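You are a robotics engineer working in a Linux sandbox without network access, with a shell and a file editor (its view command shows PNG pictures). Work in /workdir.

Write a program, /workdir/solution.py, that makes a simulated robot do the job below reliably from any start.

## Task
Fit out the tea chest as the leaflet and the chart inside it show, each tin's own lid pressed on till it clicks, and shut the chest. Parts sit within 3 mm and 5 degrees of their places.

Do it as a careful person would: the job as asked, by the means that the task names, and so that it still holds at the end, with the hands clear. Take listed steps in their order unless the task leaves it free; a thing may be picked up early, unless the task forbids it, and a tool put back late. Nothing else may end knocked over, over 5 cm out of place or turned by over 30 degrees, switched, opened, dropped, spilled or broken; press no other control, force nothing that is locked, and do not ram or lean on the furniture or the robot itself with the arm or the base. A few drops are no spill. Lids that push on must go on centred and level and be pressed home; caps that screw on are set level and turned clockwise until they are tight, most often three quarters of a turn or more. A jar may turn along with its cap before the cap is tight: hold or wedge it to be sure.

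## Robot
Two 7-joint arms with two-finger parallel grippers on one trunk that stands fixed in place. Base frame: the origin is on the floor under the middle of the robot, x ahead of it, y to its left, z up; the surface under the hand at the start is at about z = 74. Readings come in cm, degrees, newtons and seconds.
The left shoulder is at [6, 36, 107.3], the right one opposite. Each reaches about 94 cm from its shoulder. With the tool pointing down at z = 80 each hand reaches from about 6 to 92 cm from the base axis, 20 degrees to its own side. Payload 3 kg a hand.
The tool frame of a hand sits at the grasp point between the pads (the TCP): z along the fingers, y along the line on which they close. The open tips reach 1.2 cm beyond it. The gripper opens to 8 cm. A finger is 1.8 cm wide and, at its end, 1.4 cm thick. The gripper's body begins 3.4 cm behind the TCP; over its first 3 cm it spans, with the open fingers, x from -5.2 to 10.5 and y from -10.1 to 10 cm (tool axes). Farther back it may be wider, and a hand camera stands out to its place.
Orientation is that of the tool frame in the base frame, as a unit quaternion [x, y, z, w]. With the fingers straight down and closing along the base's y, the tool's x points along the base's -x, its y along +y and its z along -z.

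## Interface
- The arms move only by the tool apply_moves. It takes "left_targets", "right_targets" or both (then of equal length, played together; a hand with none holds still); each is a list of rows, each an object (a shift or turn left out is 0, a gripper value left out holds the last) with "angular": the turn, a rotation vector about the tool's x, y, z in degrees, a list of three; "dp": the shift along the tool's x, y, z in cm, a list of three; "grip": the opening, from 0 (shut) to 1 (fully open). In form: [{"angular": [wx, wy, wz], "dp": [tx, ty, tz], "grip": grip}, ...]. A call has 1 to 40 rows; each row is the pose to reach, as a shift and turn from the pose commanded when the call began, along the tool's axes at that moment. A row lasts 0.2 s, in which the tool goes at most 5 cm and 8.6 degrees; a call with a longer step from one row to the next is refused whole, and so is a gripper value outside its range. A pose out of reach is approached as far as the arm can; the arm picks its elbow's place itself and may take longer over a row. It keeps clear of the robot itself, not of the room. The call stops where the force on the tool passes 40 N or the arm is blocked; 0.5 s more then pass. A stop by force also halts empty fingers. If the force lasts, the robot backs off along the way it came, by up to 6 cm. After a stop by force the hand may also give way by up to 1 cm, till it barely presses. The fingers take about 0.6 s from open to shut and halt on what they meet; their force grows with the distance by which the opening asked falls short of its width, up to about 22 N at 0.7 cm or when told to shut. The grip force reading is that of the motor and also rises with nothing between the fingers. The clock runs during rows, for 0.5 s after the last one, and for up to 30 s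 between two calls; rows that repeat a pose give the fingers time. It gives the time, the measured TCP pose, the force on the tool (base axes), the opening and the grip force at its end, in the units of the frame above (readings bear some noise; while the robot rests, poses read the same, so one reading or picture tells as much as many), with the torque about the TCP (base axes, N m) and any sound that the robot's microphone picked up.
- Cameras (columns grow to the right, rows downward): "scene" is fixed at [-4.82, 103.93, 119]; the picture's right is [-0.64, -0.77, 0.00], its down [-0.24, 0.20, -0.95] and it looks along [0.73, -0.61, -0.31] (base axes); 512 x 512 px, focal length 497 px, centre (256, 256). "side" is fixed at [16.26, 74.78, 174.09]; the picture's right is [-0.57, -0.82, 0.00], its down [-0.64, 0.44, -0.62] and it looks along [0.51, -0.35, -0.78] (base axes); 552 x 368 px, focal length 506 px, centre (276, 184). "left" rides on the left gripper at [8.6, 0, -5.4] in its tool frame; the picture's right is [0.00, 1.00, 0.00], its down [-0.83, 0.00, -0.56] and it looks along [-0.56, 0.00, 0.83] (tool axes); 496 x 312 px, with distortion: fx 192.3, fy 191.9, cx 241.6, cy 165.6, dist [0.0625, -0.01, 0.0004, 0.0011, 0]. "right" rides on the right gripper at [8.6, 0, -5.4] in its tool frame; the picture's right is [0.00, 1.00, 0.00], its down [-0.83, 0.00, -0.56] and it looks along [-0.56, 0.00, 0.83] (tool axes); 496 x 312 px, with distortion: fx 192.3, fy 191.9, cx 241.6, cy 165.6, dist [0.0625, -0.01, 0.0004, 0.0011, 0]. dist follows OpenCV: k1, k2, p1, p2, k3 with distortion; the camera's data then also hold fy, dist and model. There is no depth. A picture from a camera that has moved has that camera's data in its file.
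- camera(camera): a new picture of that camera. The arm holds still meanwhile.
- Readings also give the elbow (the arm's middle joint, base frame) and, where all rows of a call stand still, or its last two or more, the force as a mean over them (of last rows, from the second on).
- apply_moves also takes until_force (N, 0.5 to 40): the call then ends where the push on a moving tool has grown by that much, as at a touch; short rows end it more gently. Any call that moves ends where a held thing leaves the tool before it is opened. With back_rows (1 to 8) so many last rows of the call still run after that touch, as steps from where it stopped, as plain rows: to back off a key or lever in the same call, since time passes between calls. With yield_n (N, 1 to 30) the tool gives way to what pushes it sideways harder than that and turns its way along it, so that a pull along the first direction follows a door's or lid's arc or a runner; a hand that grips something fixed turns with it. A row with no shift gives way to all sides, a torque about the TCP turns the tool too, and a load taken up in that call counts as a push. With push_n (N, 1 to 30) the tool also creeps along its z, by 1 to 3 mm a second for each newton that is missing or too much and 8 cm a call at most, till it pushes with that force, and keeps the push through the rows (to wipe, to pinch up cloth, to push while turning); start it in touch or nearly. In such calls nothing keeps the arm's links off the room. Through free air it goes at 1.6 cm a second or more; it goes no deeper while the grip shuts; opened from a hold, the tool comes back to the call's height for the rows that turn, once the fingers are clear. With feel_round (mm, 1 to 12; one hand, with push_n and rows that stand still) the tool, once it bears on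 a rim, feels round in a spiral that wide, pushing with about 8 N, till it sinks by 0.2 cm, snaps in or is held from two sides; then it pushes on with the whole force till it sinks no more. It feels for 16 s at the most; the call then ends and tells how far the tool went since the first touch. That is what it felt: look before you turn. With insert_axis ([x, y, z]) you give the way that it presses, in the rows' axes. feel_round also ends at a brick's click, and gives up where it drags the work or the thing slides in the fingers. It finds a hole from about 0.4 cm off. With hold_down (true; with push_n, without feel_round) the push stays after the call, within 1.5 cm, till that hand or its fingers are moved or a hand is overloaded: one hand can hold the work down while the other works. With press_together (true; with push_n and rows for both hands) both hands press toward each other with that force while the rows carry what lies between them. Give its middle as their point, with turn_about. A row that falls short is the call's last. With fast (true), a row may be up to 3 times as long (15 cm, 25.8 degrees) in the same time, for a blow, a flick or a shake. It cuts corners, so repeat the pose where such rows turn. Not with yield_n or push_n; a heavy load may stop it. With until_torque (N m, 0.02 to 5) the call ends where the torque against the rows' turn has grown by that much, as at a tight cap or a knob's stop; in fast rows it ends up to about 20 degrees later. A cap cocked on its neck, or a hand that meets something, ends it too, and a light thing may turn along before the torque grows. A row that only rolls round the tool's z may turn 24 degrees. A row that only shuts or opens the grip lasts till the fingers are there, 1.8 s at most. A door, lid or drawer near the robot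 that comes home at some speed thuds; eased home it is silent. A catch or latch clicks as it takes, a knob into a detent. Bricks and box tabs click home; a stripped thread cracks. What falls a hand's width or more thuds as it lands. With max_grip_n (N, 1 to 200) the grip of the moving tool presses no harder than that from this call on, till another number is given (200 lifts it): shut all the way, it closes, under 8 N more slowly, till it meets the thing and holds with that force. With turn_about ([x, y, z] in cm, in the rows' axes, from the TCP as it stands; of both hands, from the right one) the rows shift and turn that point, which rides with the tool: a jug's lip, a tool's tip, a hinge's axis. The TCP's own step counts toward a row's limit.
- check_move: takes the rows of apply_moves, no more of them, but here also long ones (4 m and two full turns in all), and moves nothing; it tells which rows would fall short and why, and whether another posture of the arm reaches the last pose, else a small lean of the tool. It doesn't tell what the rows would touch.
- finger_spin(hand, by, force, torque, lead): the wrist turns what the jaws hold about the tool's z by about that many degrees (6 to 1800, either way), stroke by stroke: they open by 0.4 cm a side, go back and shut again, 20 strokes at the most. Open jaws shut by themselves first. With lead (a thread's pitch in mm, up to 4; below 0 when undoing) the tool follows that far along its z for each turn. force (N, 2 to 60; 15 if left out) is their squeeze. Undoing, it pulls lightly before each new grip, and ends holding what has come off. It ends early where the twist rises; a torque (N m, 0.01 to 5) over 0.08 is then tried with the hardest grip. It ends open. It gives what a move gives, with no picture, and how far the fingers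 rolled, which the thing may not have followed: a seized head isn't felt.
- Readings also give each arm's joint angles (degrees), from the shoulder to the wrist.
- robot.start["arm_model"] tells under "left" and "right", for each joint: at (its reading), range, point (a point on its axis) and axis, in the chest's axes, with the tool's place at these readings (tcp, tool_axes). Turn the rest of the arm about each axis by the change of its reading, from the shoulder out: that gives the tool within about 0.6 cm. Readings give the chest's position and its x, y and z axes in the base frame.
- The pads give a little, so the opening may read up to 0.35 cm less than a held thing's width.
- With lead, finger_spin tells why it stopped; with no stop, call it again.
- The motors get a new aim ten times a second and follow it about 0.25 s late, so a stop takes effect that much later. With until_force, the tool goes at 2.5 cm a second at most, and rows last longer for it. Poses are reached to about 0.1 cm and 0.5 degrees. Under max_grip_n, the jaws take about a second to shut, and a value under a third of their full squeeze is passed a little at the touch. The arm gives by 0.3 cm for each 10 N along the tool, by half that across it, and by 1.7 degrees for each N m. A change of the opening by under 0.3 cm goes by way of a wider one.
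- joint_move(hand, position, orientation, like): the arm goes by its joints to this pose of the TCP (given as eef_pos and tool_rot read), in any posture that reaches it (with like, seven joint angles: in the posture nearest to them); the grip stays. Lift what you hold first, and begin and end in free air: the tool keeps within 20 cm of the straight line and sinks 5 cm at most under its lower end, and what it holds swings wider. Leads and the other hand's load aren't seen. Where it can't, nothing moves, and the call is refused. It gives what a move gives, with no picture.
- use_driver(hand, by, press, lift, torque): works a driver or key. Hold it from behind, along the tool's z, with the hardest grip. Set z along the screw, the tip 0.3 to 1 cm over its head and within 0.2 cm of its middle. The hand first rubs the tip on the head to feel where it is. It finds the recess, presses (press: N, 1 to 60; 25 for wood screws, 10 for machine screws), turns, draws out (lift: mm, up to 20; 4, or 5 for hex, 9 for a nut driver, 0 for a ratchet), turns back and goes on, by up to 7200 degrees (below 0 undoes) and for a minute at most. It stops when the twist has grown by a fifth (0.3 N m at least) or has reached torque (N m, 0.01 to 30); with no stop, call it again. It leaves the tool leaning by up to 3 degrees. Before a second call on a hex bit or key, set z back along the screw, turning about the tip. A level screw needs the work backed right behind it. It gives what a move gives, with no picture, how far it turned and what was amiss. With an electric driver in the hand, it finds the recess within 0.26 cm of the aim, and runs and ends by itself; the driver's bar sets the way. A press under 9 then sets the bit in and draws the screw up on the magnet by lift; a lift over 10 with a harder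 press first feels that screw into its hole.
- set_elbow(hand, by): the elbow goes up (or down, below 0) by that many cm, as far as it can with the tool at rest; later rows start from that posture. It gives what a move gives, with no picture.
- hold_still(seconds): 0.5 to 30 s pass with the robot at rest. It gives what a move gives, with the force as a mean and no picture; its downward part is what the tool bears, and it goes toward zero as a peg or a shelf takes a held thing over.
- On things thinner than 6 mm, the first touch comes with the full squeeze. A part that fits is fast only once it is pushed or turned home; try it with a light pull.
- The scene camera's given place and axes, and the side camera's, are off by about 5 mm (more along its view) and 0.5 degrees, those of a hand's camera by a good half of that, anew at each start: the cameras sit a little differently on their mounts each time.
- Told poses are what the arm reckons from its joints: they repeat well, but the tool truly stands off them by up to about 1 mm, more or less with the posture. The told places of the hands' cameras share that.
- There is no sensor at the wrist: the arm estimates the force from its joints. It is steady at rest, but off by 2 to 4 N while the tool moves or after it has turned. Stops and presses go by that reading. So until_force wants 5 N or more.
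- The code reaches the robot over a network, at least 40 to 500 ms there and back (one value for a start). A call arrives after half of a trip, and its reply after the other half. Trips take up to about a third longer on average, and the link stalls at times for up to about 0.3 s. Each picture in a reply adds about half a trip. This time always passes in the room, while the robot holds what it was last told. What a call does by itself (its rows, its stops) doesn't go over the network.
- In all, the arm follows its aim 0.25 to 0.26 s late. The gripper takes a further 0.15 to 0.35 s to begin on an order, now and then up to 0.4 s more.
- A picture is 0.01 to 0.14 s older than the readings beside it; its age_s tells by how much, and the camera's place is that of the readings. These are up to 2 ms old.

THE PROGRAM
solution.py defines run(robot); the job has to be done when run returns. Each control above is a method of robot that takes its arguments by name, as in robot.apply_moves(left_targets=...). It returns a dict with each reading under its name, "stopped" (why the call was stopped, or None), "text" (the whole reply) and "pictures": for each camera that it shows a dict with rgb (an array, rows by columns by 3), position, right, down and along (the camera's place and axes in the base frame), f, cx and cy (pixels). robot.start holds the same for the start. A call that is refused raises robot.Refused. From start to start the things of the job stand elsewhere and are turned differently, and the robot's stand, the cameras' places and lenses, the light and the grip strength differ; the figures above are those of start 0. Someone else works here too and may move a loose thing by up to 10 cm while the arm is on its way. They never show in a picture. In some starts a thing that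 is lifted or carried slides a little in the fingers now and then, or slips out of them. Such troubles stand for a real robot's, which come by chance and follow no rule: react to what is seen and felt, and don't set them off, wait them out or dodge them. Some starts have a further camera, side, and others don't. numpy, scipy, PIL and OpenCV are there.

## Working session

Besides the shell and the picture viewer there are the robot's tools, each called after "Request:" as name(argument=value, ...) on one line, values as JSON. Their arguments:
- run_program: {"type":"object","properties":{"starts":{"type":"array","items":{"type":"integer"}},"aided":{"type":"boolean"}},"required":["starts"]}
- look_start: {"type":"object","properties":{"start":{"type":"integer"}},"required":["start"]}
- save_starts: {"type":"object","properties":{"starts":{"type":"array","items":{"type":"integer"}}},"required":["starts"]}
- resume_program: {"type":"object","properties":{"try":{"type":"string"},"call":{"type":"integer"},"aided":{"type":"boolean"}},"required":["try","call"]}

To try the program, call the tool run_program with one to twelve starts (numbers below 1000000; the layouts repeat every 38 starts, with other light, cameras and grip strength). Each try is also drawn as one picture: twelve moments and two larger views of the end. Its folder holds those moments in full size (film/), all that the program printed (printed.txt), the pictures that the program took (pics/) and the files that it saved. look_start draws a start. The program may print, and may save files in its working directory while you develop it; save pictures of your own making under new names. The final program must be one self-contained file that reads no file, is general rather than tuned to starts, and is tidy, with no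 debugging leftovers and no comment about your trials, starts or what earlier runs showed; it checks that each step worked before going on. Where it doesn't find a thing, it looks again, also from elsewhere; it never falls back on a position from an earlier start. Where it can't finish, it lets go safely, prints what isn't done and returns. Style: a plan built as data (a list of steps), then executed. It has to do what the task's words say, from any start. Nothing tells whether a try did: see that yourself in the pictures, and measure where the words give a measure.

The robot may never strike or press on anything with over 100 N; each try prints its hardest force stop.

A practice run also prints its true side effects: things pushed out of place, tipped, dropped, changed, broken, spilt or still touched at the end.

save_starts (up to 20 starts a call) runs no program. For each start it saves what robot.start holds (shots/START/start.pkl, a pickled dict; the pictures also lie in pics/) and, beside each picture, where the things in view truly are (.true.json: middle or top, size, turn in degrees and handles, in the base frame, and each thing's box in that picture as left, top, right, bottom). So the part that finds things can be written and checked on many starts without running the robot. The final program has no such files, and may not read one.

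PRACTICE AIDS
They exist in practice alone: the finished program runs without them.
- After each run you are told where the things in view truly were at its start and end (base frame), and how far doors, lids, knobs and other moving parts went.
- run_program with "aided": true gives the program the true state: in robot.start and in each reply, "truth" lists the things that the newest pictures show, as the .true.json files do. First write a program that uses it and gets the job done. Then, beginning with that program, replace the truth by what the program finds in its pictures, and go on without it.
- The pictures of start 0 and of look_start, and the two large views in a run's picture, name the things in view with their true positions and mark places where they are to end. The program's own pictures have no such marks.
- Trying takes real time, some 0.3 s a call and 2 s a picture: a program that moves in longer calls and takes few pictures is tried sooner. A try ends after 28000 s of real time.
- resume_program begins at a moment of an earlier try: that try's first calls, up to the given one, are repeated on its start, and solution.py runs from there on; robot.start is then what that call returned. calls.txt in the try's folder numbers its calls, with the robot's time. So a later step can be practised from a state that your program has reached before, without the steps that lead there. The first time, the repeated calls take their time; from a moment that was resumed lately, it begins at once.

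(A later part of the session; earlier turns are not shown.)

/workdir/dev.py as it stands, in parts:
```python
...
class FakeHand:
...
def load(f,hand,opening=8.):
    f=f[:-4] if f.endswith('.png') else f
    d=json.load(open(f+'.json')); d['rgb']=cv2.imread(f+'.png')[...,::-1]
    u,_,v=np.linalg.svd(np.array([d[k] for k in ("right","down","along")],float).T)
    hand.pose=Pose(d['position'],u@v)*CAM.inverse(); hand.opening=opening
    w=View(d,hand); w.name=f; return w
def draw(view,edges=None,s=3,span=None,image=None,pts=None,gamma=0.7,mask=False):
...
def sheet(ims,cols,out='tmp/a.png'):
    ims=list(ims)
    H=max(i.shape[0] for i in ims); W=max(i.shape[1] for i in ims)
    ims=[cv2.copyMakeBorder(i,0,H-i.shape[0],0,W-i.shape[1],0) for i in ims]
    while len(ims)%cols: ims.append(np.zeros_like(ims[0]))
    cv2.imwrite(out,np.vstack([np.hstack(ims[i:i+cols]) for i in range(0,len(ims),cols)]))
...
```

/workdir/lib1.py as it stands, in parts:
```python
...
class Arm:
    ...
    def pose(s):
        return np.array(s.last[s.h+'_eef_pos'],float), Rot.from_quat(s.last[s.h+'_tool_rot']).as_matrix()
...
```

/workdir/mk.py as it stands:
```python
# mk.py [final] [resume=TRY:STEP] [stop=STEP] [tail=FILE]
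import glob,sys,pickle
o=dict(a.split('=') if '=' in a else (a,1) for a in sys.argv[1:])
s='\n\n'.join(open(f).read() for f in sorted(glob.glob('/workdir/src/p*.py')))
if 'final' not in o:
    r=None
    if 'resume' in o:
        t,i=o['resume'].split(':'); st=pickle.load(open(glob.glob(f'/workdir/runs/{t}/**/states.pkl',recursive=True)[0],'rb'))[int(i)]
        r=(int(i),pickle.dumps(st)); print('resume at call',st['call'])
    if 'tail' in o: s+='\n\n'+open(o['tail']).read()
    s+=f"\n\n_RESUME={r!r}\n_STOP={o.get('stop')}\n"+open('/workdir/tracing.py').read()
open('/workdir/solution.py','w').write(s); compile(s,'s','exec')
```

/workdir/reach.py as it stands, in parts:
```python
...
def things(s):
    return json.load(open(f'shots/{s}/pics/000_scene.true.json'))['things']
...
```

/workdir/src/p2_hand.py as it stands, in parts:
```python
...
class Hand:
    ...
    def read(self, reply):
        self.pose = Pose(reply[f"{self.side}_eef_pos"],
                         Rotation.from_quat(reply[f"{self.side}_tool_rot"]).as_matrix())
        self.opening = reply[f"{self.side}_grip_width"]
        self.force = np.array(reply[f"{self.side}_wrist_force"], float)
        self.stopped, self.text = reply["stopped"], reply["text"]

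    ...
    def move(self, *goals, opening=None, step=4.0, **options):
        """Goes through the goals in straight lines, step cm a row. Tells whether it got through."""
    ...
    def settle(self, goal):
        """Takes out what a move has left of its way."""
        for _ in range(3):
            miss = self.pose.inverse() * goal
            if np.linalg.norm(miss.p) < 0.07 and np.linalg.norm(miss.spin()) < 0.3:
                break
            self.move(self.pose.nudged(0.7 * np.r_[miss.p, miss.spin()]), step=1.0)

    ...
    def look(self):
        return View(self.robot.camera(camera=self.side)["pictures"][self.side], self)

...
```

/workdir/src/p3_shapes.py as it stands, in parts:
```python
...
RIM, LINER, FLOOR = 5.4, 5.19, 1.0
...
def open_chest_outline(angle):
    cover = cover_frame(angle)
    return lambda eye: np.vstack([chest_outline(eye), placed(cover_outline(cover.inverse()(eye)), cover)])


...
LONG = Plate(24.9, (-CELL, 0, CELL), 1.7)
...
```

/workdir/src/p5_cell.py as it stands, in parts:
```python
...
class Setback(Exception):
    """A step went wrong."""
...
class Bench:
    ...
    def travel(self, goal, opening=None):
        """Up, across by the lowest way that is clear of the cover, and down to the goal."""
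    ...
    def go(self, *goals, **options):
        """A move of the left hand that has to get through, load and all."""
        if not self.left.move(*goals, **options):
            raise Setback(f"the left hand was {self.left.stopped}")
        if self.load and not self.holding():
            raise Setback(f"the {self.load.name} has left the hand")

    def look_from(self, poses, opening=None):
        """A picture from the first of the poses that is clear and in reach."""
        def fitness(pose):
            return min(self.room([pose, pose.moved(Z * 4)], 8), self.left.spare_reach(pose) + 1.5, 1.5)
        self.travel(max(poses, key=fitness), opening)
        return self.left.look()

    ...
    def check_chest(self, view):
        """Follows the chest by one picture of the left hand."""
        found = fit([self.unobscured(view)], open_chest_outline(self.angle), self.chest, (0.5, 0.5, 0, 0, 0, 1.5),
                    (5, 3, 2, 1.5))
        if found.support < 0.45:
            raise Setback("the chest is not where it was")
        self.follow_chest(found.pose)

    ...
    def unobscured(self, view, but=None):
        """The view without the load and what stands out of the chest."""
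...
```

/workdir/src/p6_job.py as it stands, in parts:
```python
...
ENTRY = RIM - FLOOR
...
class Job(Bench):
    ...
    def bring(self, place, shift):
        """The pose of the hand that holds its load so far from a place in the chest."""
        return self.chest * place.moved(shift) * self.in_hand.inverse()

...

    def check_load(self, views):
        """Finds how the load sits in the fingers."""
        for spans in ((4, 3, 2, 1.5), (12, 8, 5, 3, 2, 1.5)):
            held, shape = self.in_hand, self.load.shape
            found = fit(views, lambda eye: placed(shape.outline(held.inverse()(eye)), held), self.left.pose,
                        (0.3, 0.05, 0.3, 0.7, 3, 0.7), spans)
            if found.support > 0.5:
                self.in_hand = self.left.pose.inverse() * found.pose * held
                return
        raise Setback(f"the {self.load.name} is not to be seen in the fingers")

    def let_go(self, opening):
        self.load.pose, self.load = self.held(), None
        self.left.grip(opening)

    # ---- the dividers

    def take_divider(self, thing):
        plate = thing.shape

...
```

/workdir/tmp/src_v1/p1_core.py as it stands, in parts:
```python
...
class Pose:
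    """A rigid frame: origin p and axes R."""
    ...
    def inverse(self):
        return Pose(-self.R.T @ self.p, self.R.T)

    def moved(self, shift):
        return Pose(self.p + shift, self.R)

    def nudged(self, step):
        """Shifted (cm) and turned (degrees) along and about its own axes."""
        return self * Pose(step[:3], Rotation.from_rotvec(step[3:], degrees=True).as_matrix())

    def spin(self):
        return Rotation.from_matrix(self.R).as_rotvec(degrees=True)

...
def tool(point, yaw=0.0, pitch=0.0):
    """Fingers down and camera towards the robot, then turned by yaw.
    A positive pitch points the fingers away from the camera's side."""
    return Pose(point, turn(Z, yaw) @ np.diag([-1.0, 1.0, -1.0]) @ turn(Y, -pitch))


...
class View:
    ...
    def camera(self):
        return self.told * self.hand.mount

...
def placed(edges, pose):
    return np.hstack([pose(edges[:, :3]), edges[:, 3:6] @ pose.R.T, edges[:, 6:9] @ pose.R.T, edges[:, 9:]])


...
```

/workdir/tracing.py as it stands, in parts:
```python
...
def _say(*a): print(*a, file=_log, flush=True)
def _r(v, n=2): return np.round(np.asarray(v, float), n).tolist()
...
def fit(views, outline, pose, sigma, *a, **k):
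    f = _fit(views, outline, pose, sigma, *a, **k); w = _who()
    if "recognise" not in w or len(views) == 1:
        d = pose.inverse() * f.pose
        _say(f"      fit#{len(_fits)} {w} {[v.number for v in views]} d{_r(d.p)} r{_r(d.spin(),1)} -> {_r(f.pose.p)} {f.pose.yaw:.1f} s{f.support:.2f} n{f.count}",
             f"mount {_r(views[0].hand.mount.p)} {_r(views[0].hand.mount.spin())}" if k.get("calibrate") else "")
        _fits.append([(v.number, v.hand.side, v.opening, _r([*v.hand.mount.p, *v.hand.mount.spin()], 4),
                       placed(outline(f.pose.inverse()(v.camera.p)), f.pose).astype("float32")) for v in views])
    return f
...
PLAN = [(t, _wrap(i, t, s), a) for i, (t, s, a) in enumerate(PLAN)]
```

View /workdir/tmp/a.png

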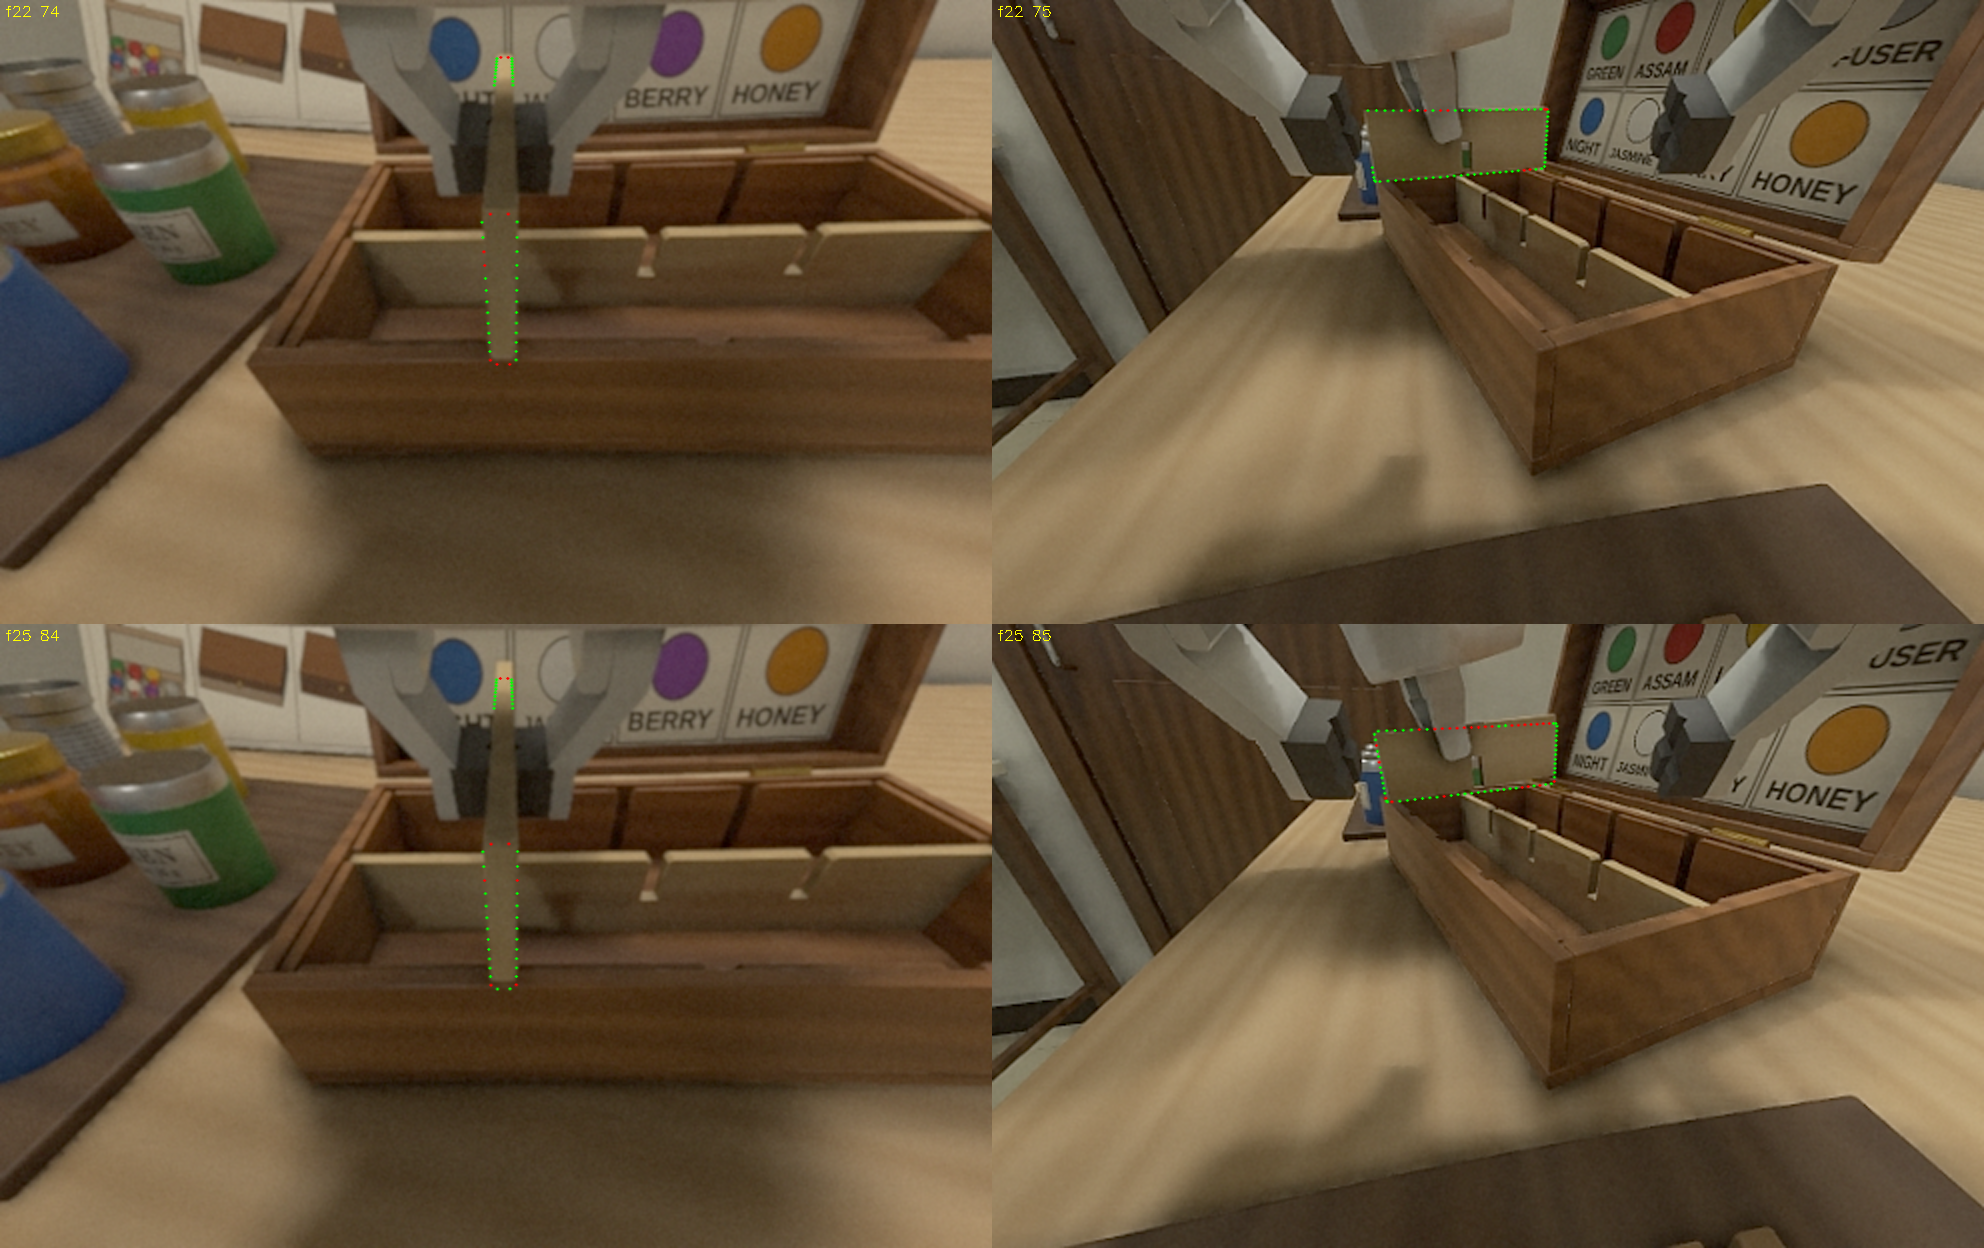

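View /workdir/runs/010_start0/film.png

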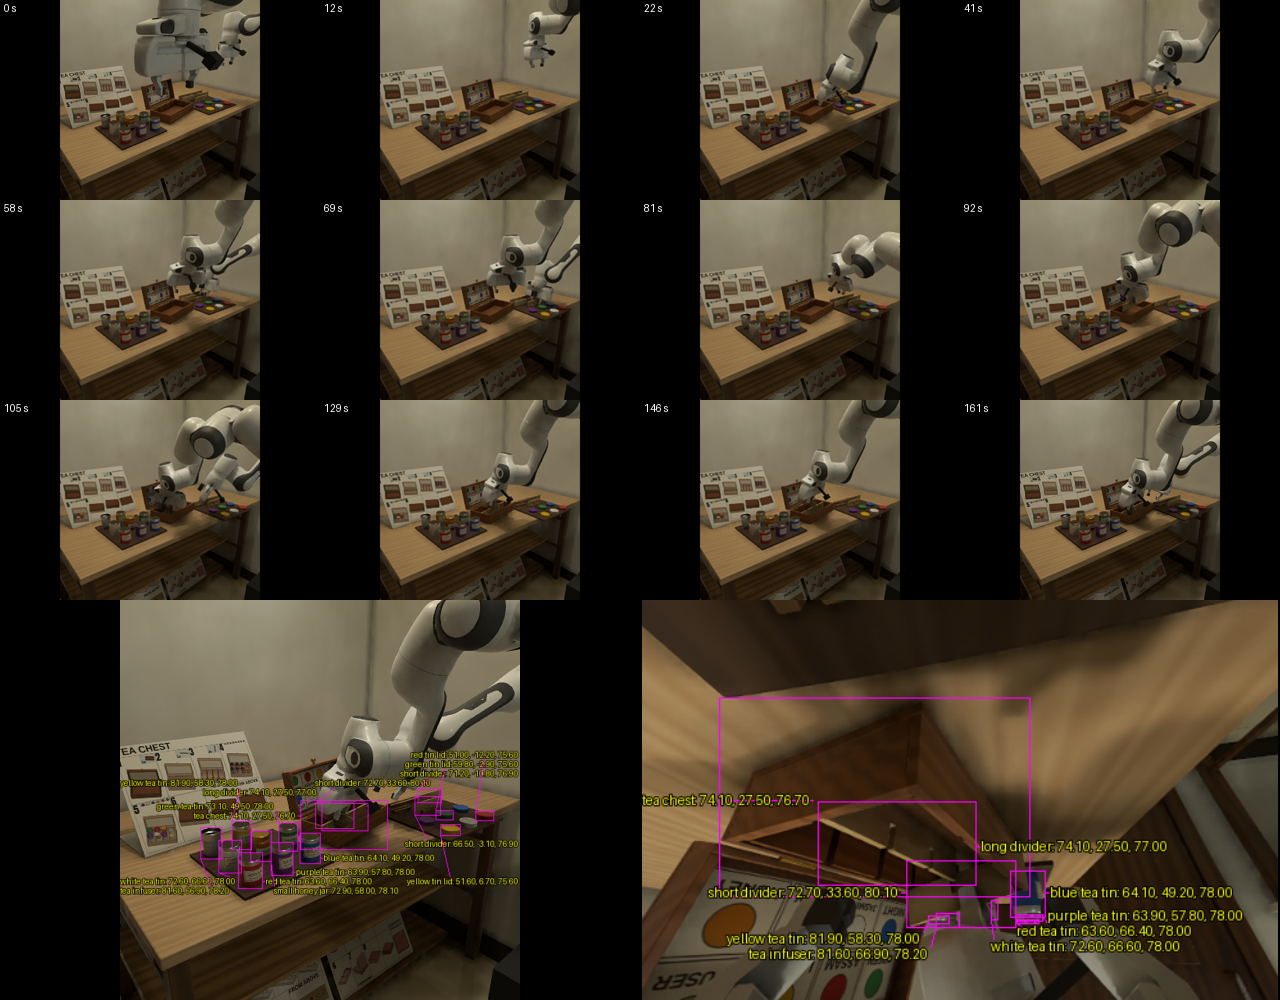

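```bash
cd /workdir; python - <<'E'
def sub(f,a,b):
    s=open(f).read(); assert s.count(a)==1,(f,a,s.count(a)); open(f,'w').write(s.replace(a,b))
s=open('src/p6_job.py').read()
a=s.index('    def check_load'); b=s.index('    def let_go')
s=s[:a]+'''    def check_load(self, views):
        """Finds how the load sits in the fingers. Gives the angle by which it has swung between them."""
        held, shape, hand = self.in_hand, self.load.shape, self.left

        def outline(eye):
            return placed(shape.outline(held.inverse()(eye)), held)

        guesses = [hand.pose.nudged((0, 0, slid, 0, swung, 0)) for slid in (0, 0.5) for swung in (0, -4, 4, -9, 9)]
        best = max((fit(views, outline, guess, (0.3, 0.05, 0.3, 0.7, 3, 0.7), (5, 3, 2)) for guess in guesses),
                   key=lambda found: found.count)
        found = fit(views, outline, best.pose, (0.3, 0.05, 0.3, 0.7, 3, 0.7), (2, 1.5))
        if found.support < 0.45:
            raise Setback(f"the {self.load.name} is not to be seen in the fingers")
        change = hand.pose.inverse() * found.pose
        _say("   in hand", _r(change.p), _r(change.spin(), 1), round(found.support, 2), found.count)
        self.in_hand = change * held
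        return change.spin()[1]

'''+s[b:]
open('src/p6_job.py','w').write(s)
sub('tracing.py','if "recognise" not in w or len(views) == 1:','if "recognise" not in w and not ("check_load" in w and len(a[0]) == 3):')
E
cat > tmp/tail1.py <<'E'
def experiment(self, name, place, watch):
    thing, hand = self.things[name], self.left
    self.take_divider(thing)
    self.travel(self.bring(place, (-1.5, 0, ENTRY + 1.0)))
    self.right.move((self.chest * watch).moved(Z * 10), self.chest * watch, opening=8)
    def measure():
        views = [hand.look(), self.right.look()]
        self.check_chest(views[0])
        fit([self.unobscured(views[1])], open_chest_outline(self.angle), self.chest, (0,) * 6, (10, 6, 4, 2, 1.5), calibrate=True)
        return self.check_load(views)
    measure()
    for dx, dy in ((0,0),(-.1,0),(.1,0),(-.2,0),(.2,0),(-.3,0),(-.1,.1),(-.1,-.1),(-.1,.2),(-.1,-.2),(-.1,.3),(-.1,-.3)):
        self.go(self.bring(place, (dx, dy, ENTRY + 0.3)), step=0.7)
        hand.settle(self.bring(place, (dx, dy, ENTRY + 0.3)))
        a = (self.chest * place).inverse() * self.held()
        hand.move(self.bring(place, (dx, dy, ENTRY - 0.8)), step=0.25, until_force=10)
        b = (self.chest * place).inverse() * self.held(); F = hand.force; st = hand.stopped
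        hand.move(hand.pose.moved(Z * 1.8), step=0.5)
        try: sw = measure()
        except Setback: sw = 99
        _say(f"### {dx} {dy}: from {_r(self.chest.R.T @ (self.chest*place).R @ a.p)} {_r(a.spin(),1)} to {_r(self.chest.R.T @ (self.chest*place).R @ b.p)} F{_r(self.chest.R.T @ F,1)} {bool(st)} swung {sw:.1f} chest {_r(self.chest.p)}")
PLAN[3] = ("x", experiment, PLAN[3][2]); del PLAN[4:]
E
python mk.py resume=010_start0:3 tail=tmp/tail1.py; grep -n "" runs/010_start0/calls.txt | sed -n '60,66p' | cut -c1-150
```

```text
resume at call 63
60:60 108.5 s apply_moves
61:61 108.8 s camera
62:62 109.3 s camera
63:63 113.1 s apply_moves
64:64 115.4 s apply_moves
65:65 115.7 s camera
66:66 118.3 s apply_moves
```

Request:
resume_program(try="010_start0", call=63)

```text
start 0: the program ran to its end; ended at 229 s after 94 calls; force stops 0; side effects: chest short0 is still touched; picture: runs/011_start0/film.png
truly, at the start (base frame, cm): tea chest middle [74.0, 27.5, 76.7], turned -77.0 degrees; long divider middle [87.5, -3.9, 76.9], turned -92.0 degrees; short divider middle [82.8, 3.8, 76.9], turned -92.0 degrees; short divider middle [82.3, -11.2, 76.9], turned -92.0 degrees; short divider middle [77.5, -3.6, 76.9], turned -92.0 degrees; green tea tin middle [73.1, 49.5, 78.0], turned -102.0 degrees; red tea tin middle [63.6, 66.4, 78.0], turned -88.0 degrees; yellow tea tin middle [81.9, 58.3, 78.0], turned -74.0 degrees; blue tea tin middle [64.1, 49.2, 78.0], turned -102.0 degrees; white tea tin middle [72.6, 66.6, 78.0], turned -88.0 degrees; purple tea tin middle [63.9, 57.8, 78.0], turned -74.0 degrees; tea infuser middle [81.6, 66.9, 78.2], turned -178.0 degrees; small honey jar middle [72.9, 58.0, 78.1], turned -88.0 degrees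; green tin lid middle [70.8, -3.3, 75.6], turned 178.0 degrees; red tin lid middle [61.9, -12.2, 75.6], turned 178.0 degrees; yellow tin lid middle [62.6, 6.2, 75.6], turned 178.0 degrees
truly, at the end (base frame, cm): tea chest middle [73.8, 27.5, 76.7], turned -76.0 degrees; long divider middle [73.9, 27.5, 77.0], turned -76.0 degrees; short divider middle [72.4, 33.2, 82.9], turned 14.0 degrees; short divider middle [71.2, -10.8, 76.9], turned -92.0 degrees; short divider middle [66.5, -3.1, 76.9], turned -92.0 degrees; green tea tin middle [73.1, 49.5, 78.0], turned -102.0 degrees; red tea tin middle [63.6, 66.4, 78.0], turned -88.0 degrees; yellow tea tin middle [81.9, 58.3, 78.0], turned -74.0 degrees; blue tea tin middle [64.1, 49.2, 78.0], turned -102.0 degrees; white tea tin middle [72.6, 66.6, 78.0], turned -88.0 degrees; purple tea tin middle [63.9, 57.8, 78.0], turned -74.0 degrees; tea infuser middle [81.6, 66.9, 78.2], turned -178.0 degrees; small honey jar middle [72.9, 58.0, 78.1], turned -88.0 degrees; green tin lid middle [59.8, -2.9, 75.6], turned 178.0 degrees; red tin lid middle [51.0, -12.2, 75.6], turned -180.0 degrees; yellow tin lid middle [51.5, 6.7, 75.6], turned 178.0 degrees
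The tea chest is fitted out and shut.
```

```bash
cd /workdir; grep -E "###|in hand" runs/011_start0/log.txt | cut -c1-230
```

```text
   in hand [0.3, -0.09, -0.1] [-0.0, 0.7, -0.7] 0.85 102
   in hand [-0.07, 0.04, -0.04] [-0.1, -3.4, 0.4] 0.81 110
### 0 0: from [0.01, 0.02, 4.68] [0.0, 0.1, 0.1] to [0.02, -0.05, 3.84] F[-0.8, 0.9, 4.7] False swung -3.4 chest [73.89, 27.46, 73.96]
   in hand [0.0, -0.04, 0.02] [0.2, 0.0, 0.2] 0.87 117
### -0.1 0: from [-0.07, -0.1, 4.65] [-0.0, -0.4, -0.1] to [-0.06, 0.02, 3.73] F[3.9, -1.9, 2.4] False swung 0.0 chest [73.92, 27.41, 73.96]
   in hand [0.02, 0.02, -0.08] [-0.3, -4.5, -0.1] 0.83 115
### 0.1 0: from [0.12, 0.0, 4.71] [0.0, -0.2, 0.1] to [0.05, -0.05, 3.7] F[-3.3, 2.3, 1.7] False swung -4.5 chest [73.89, 27.41, 73.96]
   in hand [-0.03, 0.01, 0.07] [-0.2, 0.1, -0.0] 0.91 126
### -0.2 0: from [-0.22, 0.03, 4.69] [0.1, 0.2, -0.2] to [-0.1, -0.06, 3.69] F[2.8, -0.5, 0.7] False swung 0.1 chest [73.89, 27.39, 73.96]
   in hand [0.06, -0.01, -0.08] [-0.0, -4.8, -0.0] 0.79 108
### 0.2 0: from [0.14, -0.02, 4.68] [-0.0, 0.0, -0.2] to [0.3, 0.01, 3.72] F[-1.0, 0.5, 3.3] False swung -4.8 chest [73.88, 27.38, 73.96]
   in hand [-0.03, 0.02, -0.05] [-0.0, -0.0, 0.0] 0.88 122
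### -0.3 0: from [-0.3, 0.0, 4.66] [0.1, 0.1, -0.2] to [-0.16, 0.01, 3.74] F[3.2, -1.2, 3.1] False swung -0.0 chest [73.83, 27.37, 73.96]
   in hand [0.01, -0.03, 0.02] [0.2, 0.1, -0.0] 0.86 119
### -0.1 0.1: from [-0.08, 0.09, 4.69] [0.0, 0.1, 0.1] to [-0.14, 0.08, 3.63] F[-0.0, -2.6, 1.3] False swung 0.1 chest [73.82, 27.37, 73.96]
   in hand [-0.02, 0.02, 0.0] [-0.0, -0.0, 0.0] 0.85 117
### -0.1 -0.1: from [-0.1, -0.14, 4.69] [-0.2, 0.1, 0.0] to [-0.08, -0.04, 3.58] F[-1.1, -0.0, -0.7] False swung -0.0 chest [73.84, 27.4, 73.96]
   in hand [-0.02, -0.04, 0.03] [0.1, 0.5, -0.1] 0.85 119
### -0.1 0.2: from [-0.14, 0.12, 4.73] [0.2, 0.3, -0.1] to [-0.12, 0.07, 3.64] F[0.3, -4.0, 2.4] False swung 0.5 chest [73.8, 27.44, 73.96]
   in hand [0.02, 0.02, -0.03] [-0.3, -0.6, 0.1] 0.86 118
### -0.1 -0.2: from [-0.12, -0.21, 4.77] [-0.3, 0.3, -0.2] to [-0.13, -0.09, 3.53] F[-0.6, 2.1, -0.1] False swung -0.6 chest [73.79, 27.43, 73.96]
   in hand [-0.0, 0.01, 0.02] [0.1, 0.2, -0.1] 0.84 116
### -0.1 0.3: from [-0.09, 0.27, 4.7] [0.2, -0.1, -0.1] to [-0.03, 0.24, 4.3] F[0.7, 0.3, -0.2] True swung 0.2 chest [73.79, 27.43, 73.96]
   in hand [0.07, -0.0, 0.15] [0.0, -1.2, 0.2] 0.86 118
### -0.1 -0.3: from [-0.1, -0.29, 4.67] [-0.2, 0.1, -0.0] to [-0.07, -0.37, 4.24] F[-0.9, 0.7, 1.4] True swung -1.2 chest [73.78, 27.43, 73.96]
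```

```bash
cd /workdir; cat > tmp/tail1.py <<'E'
def experiment(self, name, place, watch):
    for p, yaw, pitch in (((-6,0,12),0,10),((-3,0,10),0,-5),((-2,6,9),0,0),((-2,-6,9),0,0),((-3.5,6,10),0,15),((-4,2,10),-90,15),((-4,8,10),-90,0),((-4,-4,12),-90,-10),
                          ((-3,-6,11),60,0),((-3,6,10),-45,5),((-3,-2,10),40,12),((-3,4,10),-40,12),((-8,-3,9),0,25)):
        self.look_from([self.chest * tool(p, yaw, pitch)], 8)
    self.travel(self.chest * tool((-10, 14, 18), -40, 10))
    for p, yaw, pitch in (((-7,-11,11),65,28),((-7,-17,11),65,28),((-3,-12,11),85,20),((-15,-6,11),15,28)):
        self.right.move((self.chest * tool(p, yaw, pitch)).moved(Z*5), self.chest * tool(p, yaw, pitch), opening=8)
        self.right.look()
PLAN[3] = ("x", experiment, PLAN[3][2]); del PLAN[4:]
E
python mk.py resume=010_start0:3 tail=tmp/tail1.py
```

```text
resume at call 63
```

Request:
resume_program(try="010_start0", call=63)

```text
start 0: the program ran to its end; ended at 171 s after 35 calls; force stops 0; side effects: none; picture: runs/012_start0/film.png
truly, at the start (base frame, cm): tea chest middle [74.0, 27.5, 76.7], turned -77.0 degrees; long divider middle [87.5, -3.9, 76.9], turned -92.0 degrees; short divider middle [82.8, 3.8, 76.9], turned -92.0 degrees; short divider middle [82.3, -11.2, 76.9], turned -92.0 degrees; short divider middle [77.5, -3.6, 76.9], turned -92.0 degrees; green tea tin middle [73.1, 49.5, 78.0], turned -102.0 degrees; red tea tin middle [63.6, 66.4, 78.0], turned -88.0 degrees; yellow tea tin middle [81.9, 58.3, 78.0], turned -74.0 degrees; blue tea tin middle [64.1, 49.2, 78.0], turned -102.0 degrees; white tea tin middle [72.6, 66.6, 78.0], turned -88.0 degrees; purple tea tin middle [63.9, 57.8, 78.0], turned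 -74.0 degrees; tea infuser middle [81.6, 66.9, 78.2], turned -178.0 degrees; small honey jar middle [72.9, 58.0, 78.1], turned -88.0 degrees; green tin lid middle [70.8, -3.3, 75.6], turned 178.0 degrees; red tin lid middle [61.9, -12.2, 75.6], turned 178.0 degrees; yellow tin lid middle [62.6, 6.2, 75.6], turned 178.0 degrees
truly, at the end (base frame, cm): tea chest middle [74.0, 27.5, 76.7], turned -77.0 degrees; long divider middle [74.0, 27.5, 77.0], turned -77.0 degrees; short divider middle [71.8, 4.2, 76.9], turned -93.0 degrees; short divider middle [71.2, -10.8, 76.9], turned -92.0 degrees; short divider middle [66.5, -3.1, 76.9], turned -92.0 degrees; green tea tin middle [73.1, 49.5, 78.0], turned -102.0 degrees; red tea tin middle [63.6, 66.4, 78.0], turned -88.0 degrees; yellow tea tin middle [81.9, 58.3, 78.0], turned -74.0 degrees; blue tea tin middle [64.1, 49.2, 78.0], turned -102.0 degrees; white tea tin middle [72.6, 66.6, 78.0], turned -88.0 degrees; purple tea tin middle [63.9, 57.8, 78.0], turned -74.0 degrees; tea infuser middle [81.6, 66.9, 78.2], turned -178.0 degrees; small honey jar middle [72.9, 58.0, 78.1], turned -88.0 degrees; green tin lid middle [59.8, -2.9, 75.6], turned 178.0 degrees; red tin lid middle [51.0, -12.2, 75.6], turned -180.0 degrees; yellow tin lid middle [51.6, 6.7, 75.6], turned 178.0 degrees
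The tea chest is fitted out and shut.
```

```bash
cd /workdir; cat > t6.py <<'E'
from dev import *
import pickle
st=pickle.load(open('runs/010_start0/states.pkl','rb'))[1]
P=lambda p: Pose(p[0],np.array(p[1]))
h=FakeHand(); h.mount=P(st['lm']); chest=P(st['chest']); print(chest.p,chest.yaw,h.mount.p,h.mount.spin())
fs=sorted(f for f in glob.glob('runs/012_start0/pics/*left.png') if '000' not in f)
V=[load(f,h) for f in fs]
if __name__=='__main__':
  ol=open_chest_outline(103.6)
  for v in V:
    a=fit([v],ol,chest,(.5,.5,0,0,0,1.5),(5,3,2,1.5)); b=fit([v],chest_outline,chest,(.5,.5,0,0,0,1.5),(5,3,2,1.5))
    c=fit([v],lambda e:LONG.outline(e,3.0),chest*Pose(Z*FLOOR),(.5,.5,0,0,0,1.5),(5,3,2,1.5))
    print(np.round(chest.inverse()(v.camera.p),0),*[f"{np.round(chest.inverse()(f.pose.p)[:2],2)} {f.pose.yaw-chest.yaw:.2f} {f.support:.2f} |" for f in (a,b,c)])
  E=lambda v: np.vstack([placed(ol(chest.inverse()(v.camera.p)),chest),placed(LONG.outline(chest.inverse()(v.camera.p)-Z*FLOOR,3.0),chest*Pose(Z*FLOOR))])
  sheet([draw(V[i],E(V[i]),4)[150:1150,100:1900] for i in (1,6)],1)
E
python t6.py
```

```text
[73.94886493 27.4670235  73.96      ] 13.046758999971013 [-0.17448945  0.30520214 -0.75261405] [0.37801555 0.0546872  0.08452887]
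[-16.  -0.  17.] [ 0.01 -0.04] 0.09 0.77 | [ 0.01 -0.04] 0.08 0.69 | [ 0.01 -0.1 ] 0.06 0.84 |
[-11.  -0.  17.] [ 0.02 -0.03] 0.11 0.67 | [ 0.02 -0.03] 0.11 0.60 | [ 0.01 -0.05] 0.13 0.88 |
[-11.   6.  15.] [ 0.01 -0.02] 0.05 0.82 | [ 0.02 -0.01] 0.07 0.77 | [0.02 0.01] -0.06 0.88 |
[-11.  -6.  15.] [ 0.01 -0.05] 0.17 0.65 | [ 0.01 -0.05] 0.13 0.55 | [ 0.03 -0.09] 0.04 0.93 |
[-14.   6.  14.] [-0.06 -0.01] 0.15 0.70 | [-0.06 -0.01] 0.18 0.62 | [-0.02 -0.09] 0.06 0.85 |
[-4. 12. 14.] [-0.01 -0.07] 0.16 0.65 | [-0.01 -0.04] 0.15 0.58 | [-0.01 -0.01] 0.25 0.88 |
[-4. 17. 16.] [ 0.   -0.03] 0.17 0.81 | [-0.01 -0.03] 0.17 0.75 | [-0.02 -0.14] 0.18 0.86 |
[-4.  3. 20.] [-0.04 -0.04] 0.06 0.73 | [ 0.   -0.05] 0.08 0.52 | [-0.06 -0.09] 0.23 0.91 |
[ -7. -14.  17.] [-0.04  0.02] -0.08 0.53 | [0.02 0.06] 0.28 0.28 | [-0.   -0.02] 0.07 0.86 |
[-10.  12.  15.] [0.03 0.02] 0.04 0.74 | [0.02 0.02] 0.02 0.69 | [ 0.01 -0.01] 0.14 0.93 |
[-10.  -9.  14.] [ 0.03 -0.03] 0.20 0.70 | [ 0.03 -0.03] 0.24 0.59 | [0.02 0.06] 0.01 0.87 |
[-11.  10.  14.] [0.02 0.01] 0.04 0.76 | [0.02 0.01] 0.07 0.71 | [ 0.03 -0.07] 0.10 0.89 |
[-19.  -3.  11.] [-0.01 -0.  ] 0.15 0.75 | [-0.01 -0.  ] 0.13 0.71 | [-0.2   0.09] 0.13 0.51 |
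```

View /workdir/tmp/a.png

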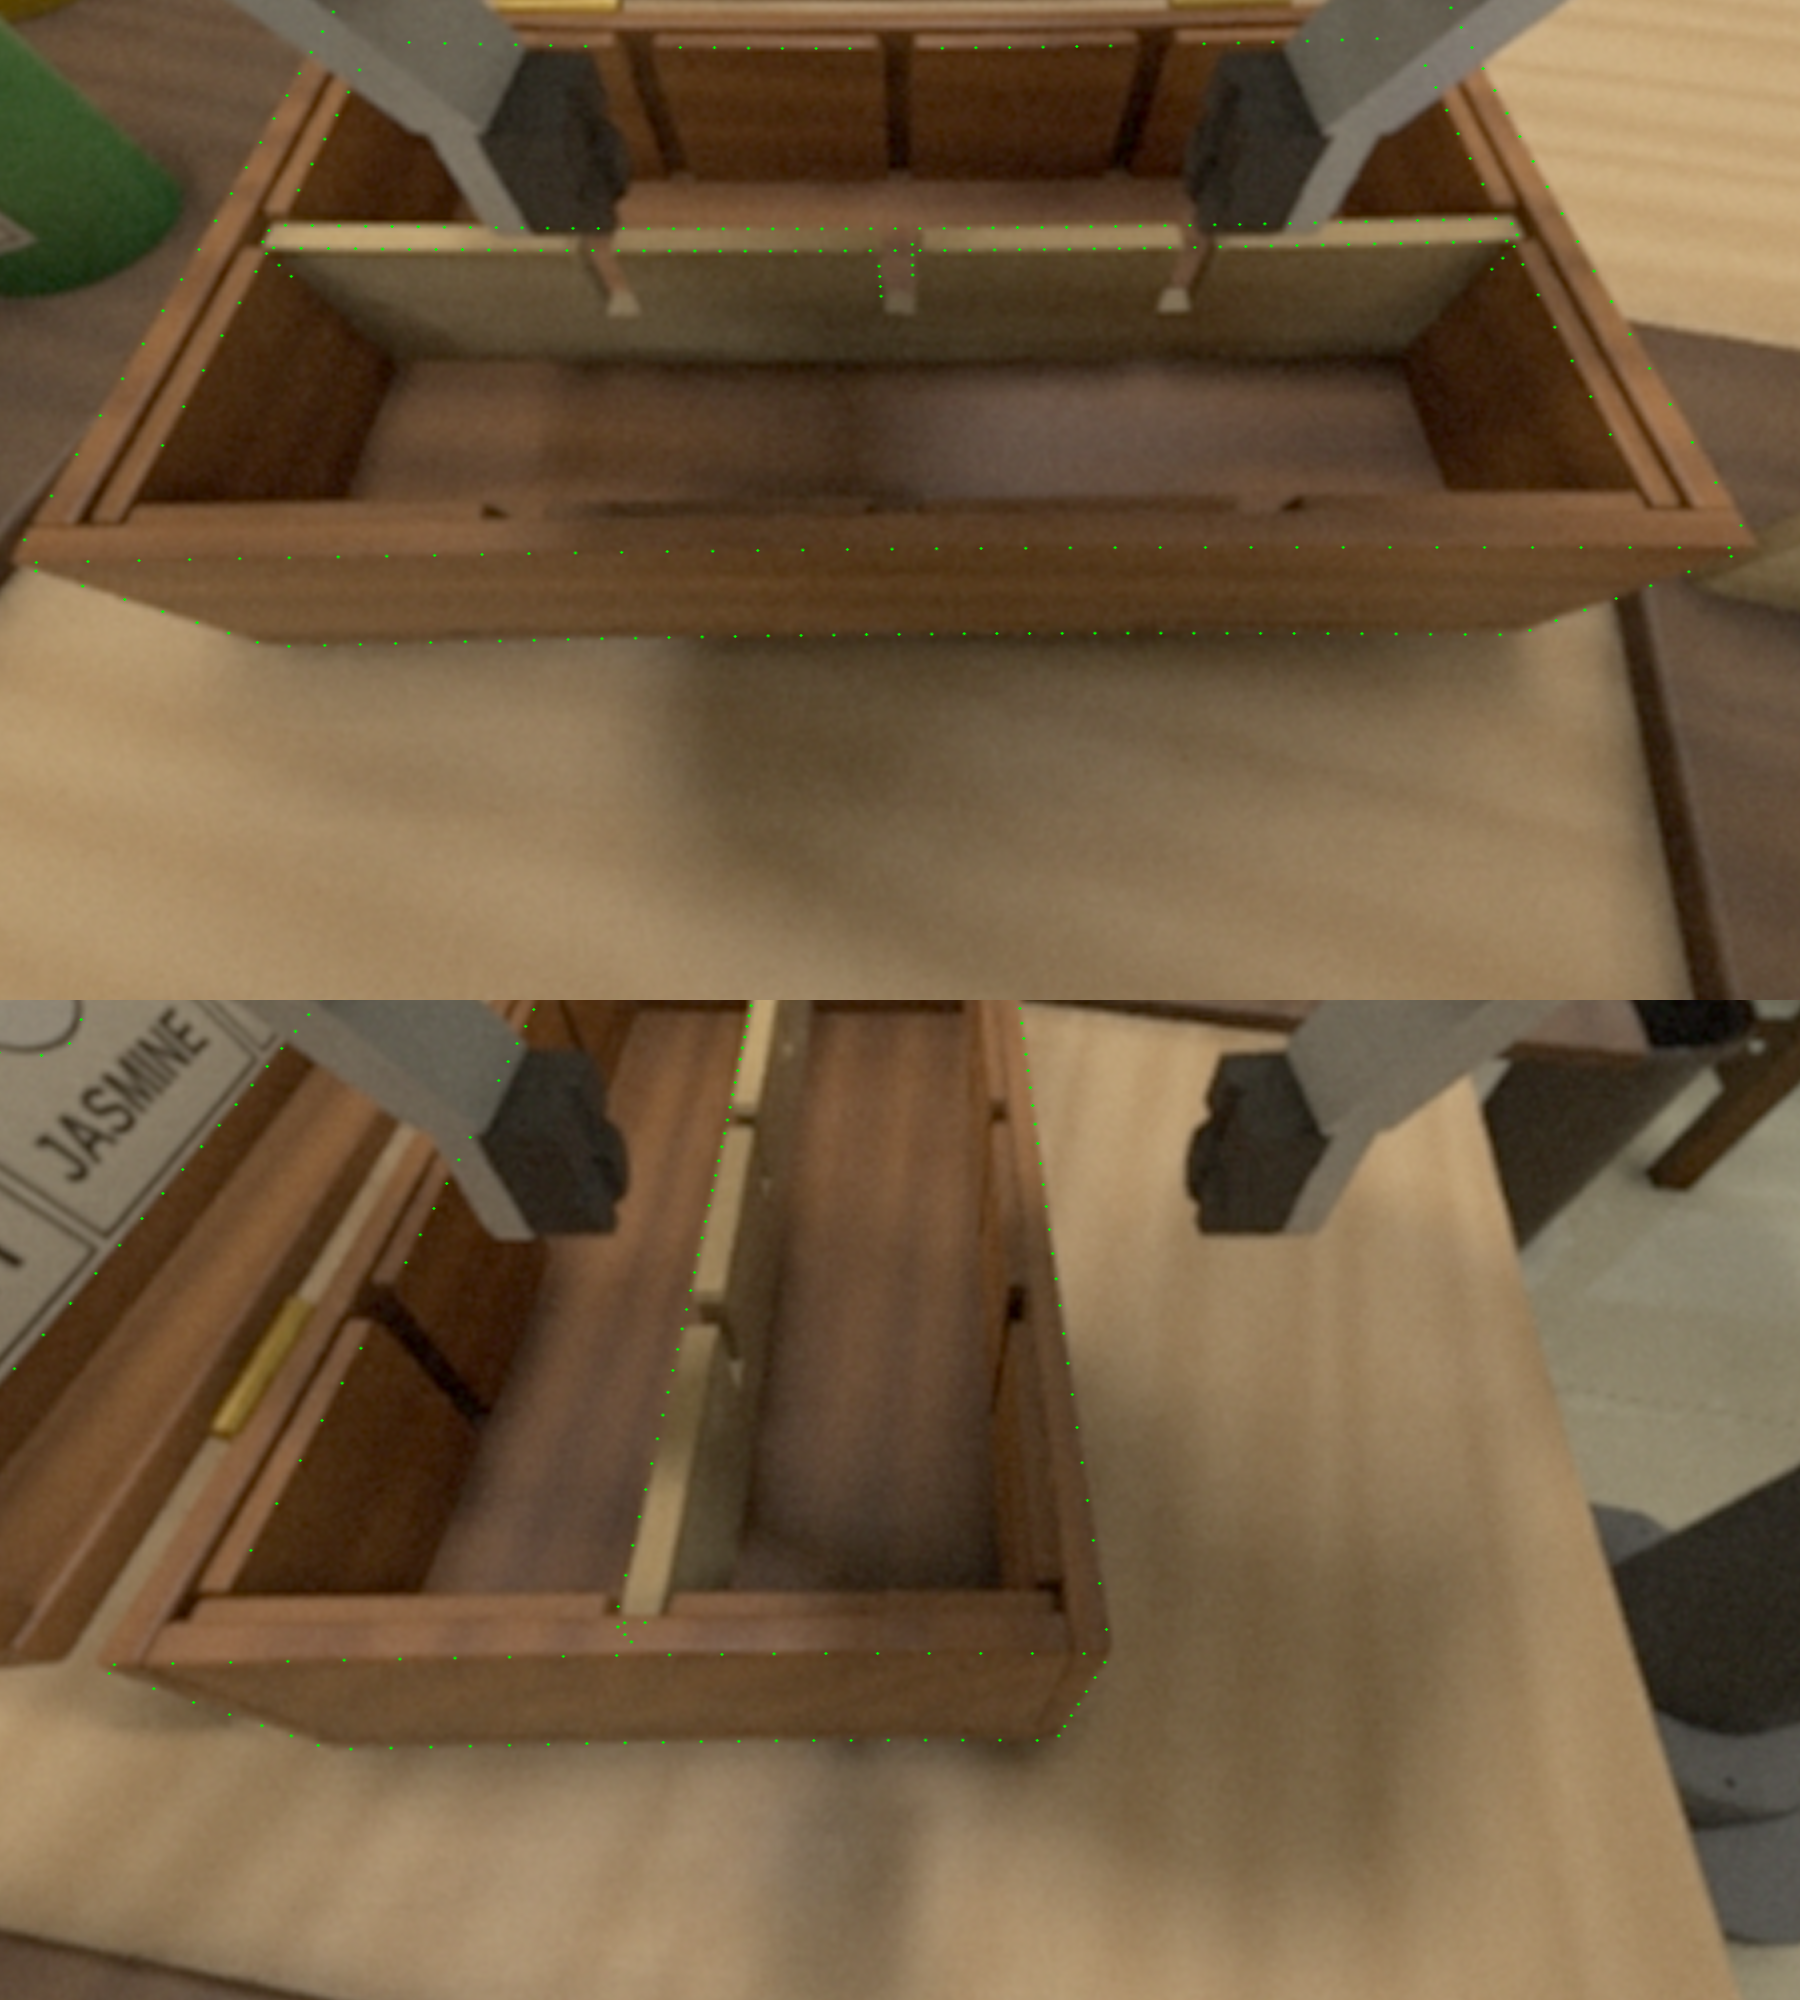

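```bash
cd /workdir; cat > t7.py <<'E'
from t6 import *
r=FakeHand()
R=[load(f,r) for f in sorted(f for f in glob.glob('runs/012_start0/pics/*right.png') if '000' not in f)]
ol=open_chest_outline(103.6)
def E(v): return np.vstack([placed(ol(chest.inverse()(v.camera.p)),chest),placed(LONG.outline(chest.inverse()(v.camera.p)-Z*FLOOR,3.0),chest*Pose(Z*FLOOR))])
ims=[]
for vs in [[v] for v in R]+[R]:
    r.mount=Pose()
    f=fit(vs,ol,chest,(0,)*6,(10,6,4,2,1.5),calibrate=True)
    c=fit(vs,lambda e:LONG.outline(e,3.0),chest*Pose(Z*FLOOR),(.5,0,0,0,0,0),(5,3,2,1.5))
    print(np.round(r.mount.p,2),np.round(r.mount.spin(),2),round(f.support,2),np.round(chest.inverse()(c.pose.p),2),c.support)
    if len(vs)==1: ims.append(draw(vs[0],E(vs[0]),4,1.5)[0:1050,300:1950])
sheet(ims[:2],1)
E
python t7.py
```

```text
[73.94886493 27.4670235  73.96      ] 13.046758999971013 [-0.17448945  0.30520214 -0.75261405] [0.37801555 0.0546872  0.08452887]
[ 0.27 -0.12 -0.3 ] [-0.14 -0.19  0.29] 0.85 [ 0.02 -0.    1.  ] 0.864406779661017
[ 0.24 -0.09 -0.34] [-0.02 -0.26  0.16] 0.87 [0.04 0.   1.  ] 0.9322033898305084
[ 0.21 -0.1  -0.3 ] [-0.2  -0.07  0.29] 0.82 [-0.02  0.    1.  ] 0.8983050847457628
[ 0.24 -0.03 -0.27] [-0.04 -0.1   0.43] 0.88 [ 0.33 -0.    1.  ] 0.8787878787878788
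[ 0.28 -0.12 -0.28] [-0.17 -0.24  0.3 ] 0.85 [ 0.01 -0.    1.  ] 0.8760330578512396
```

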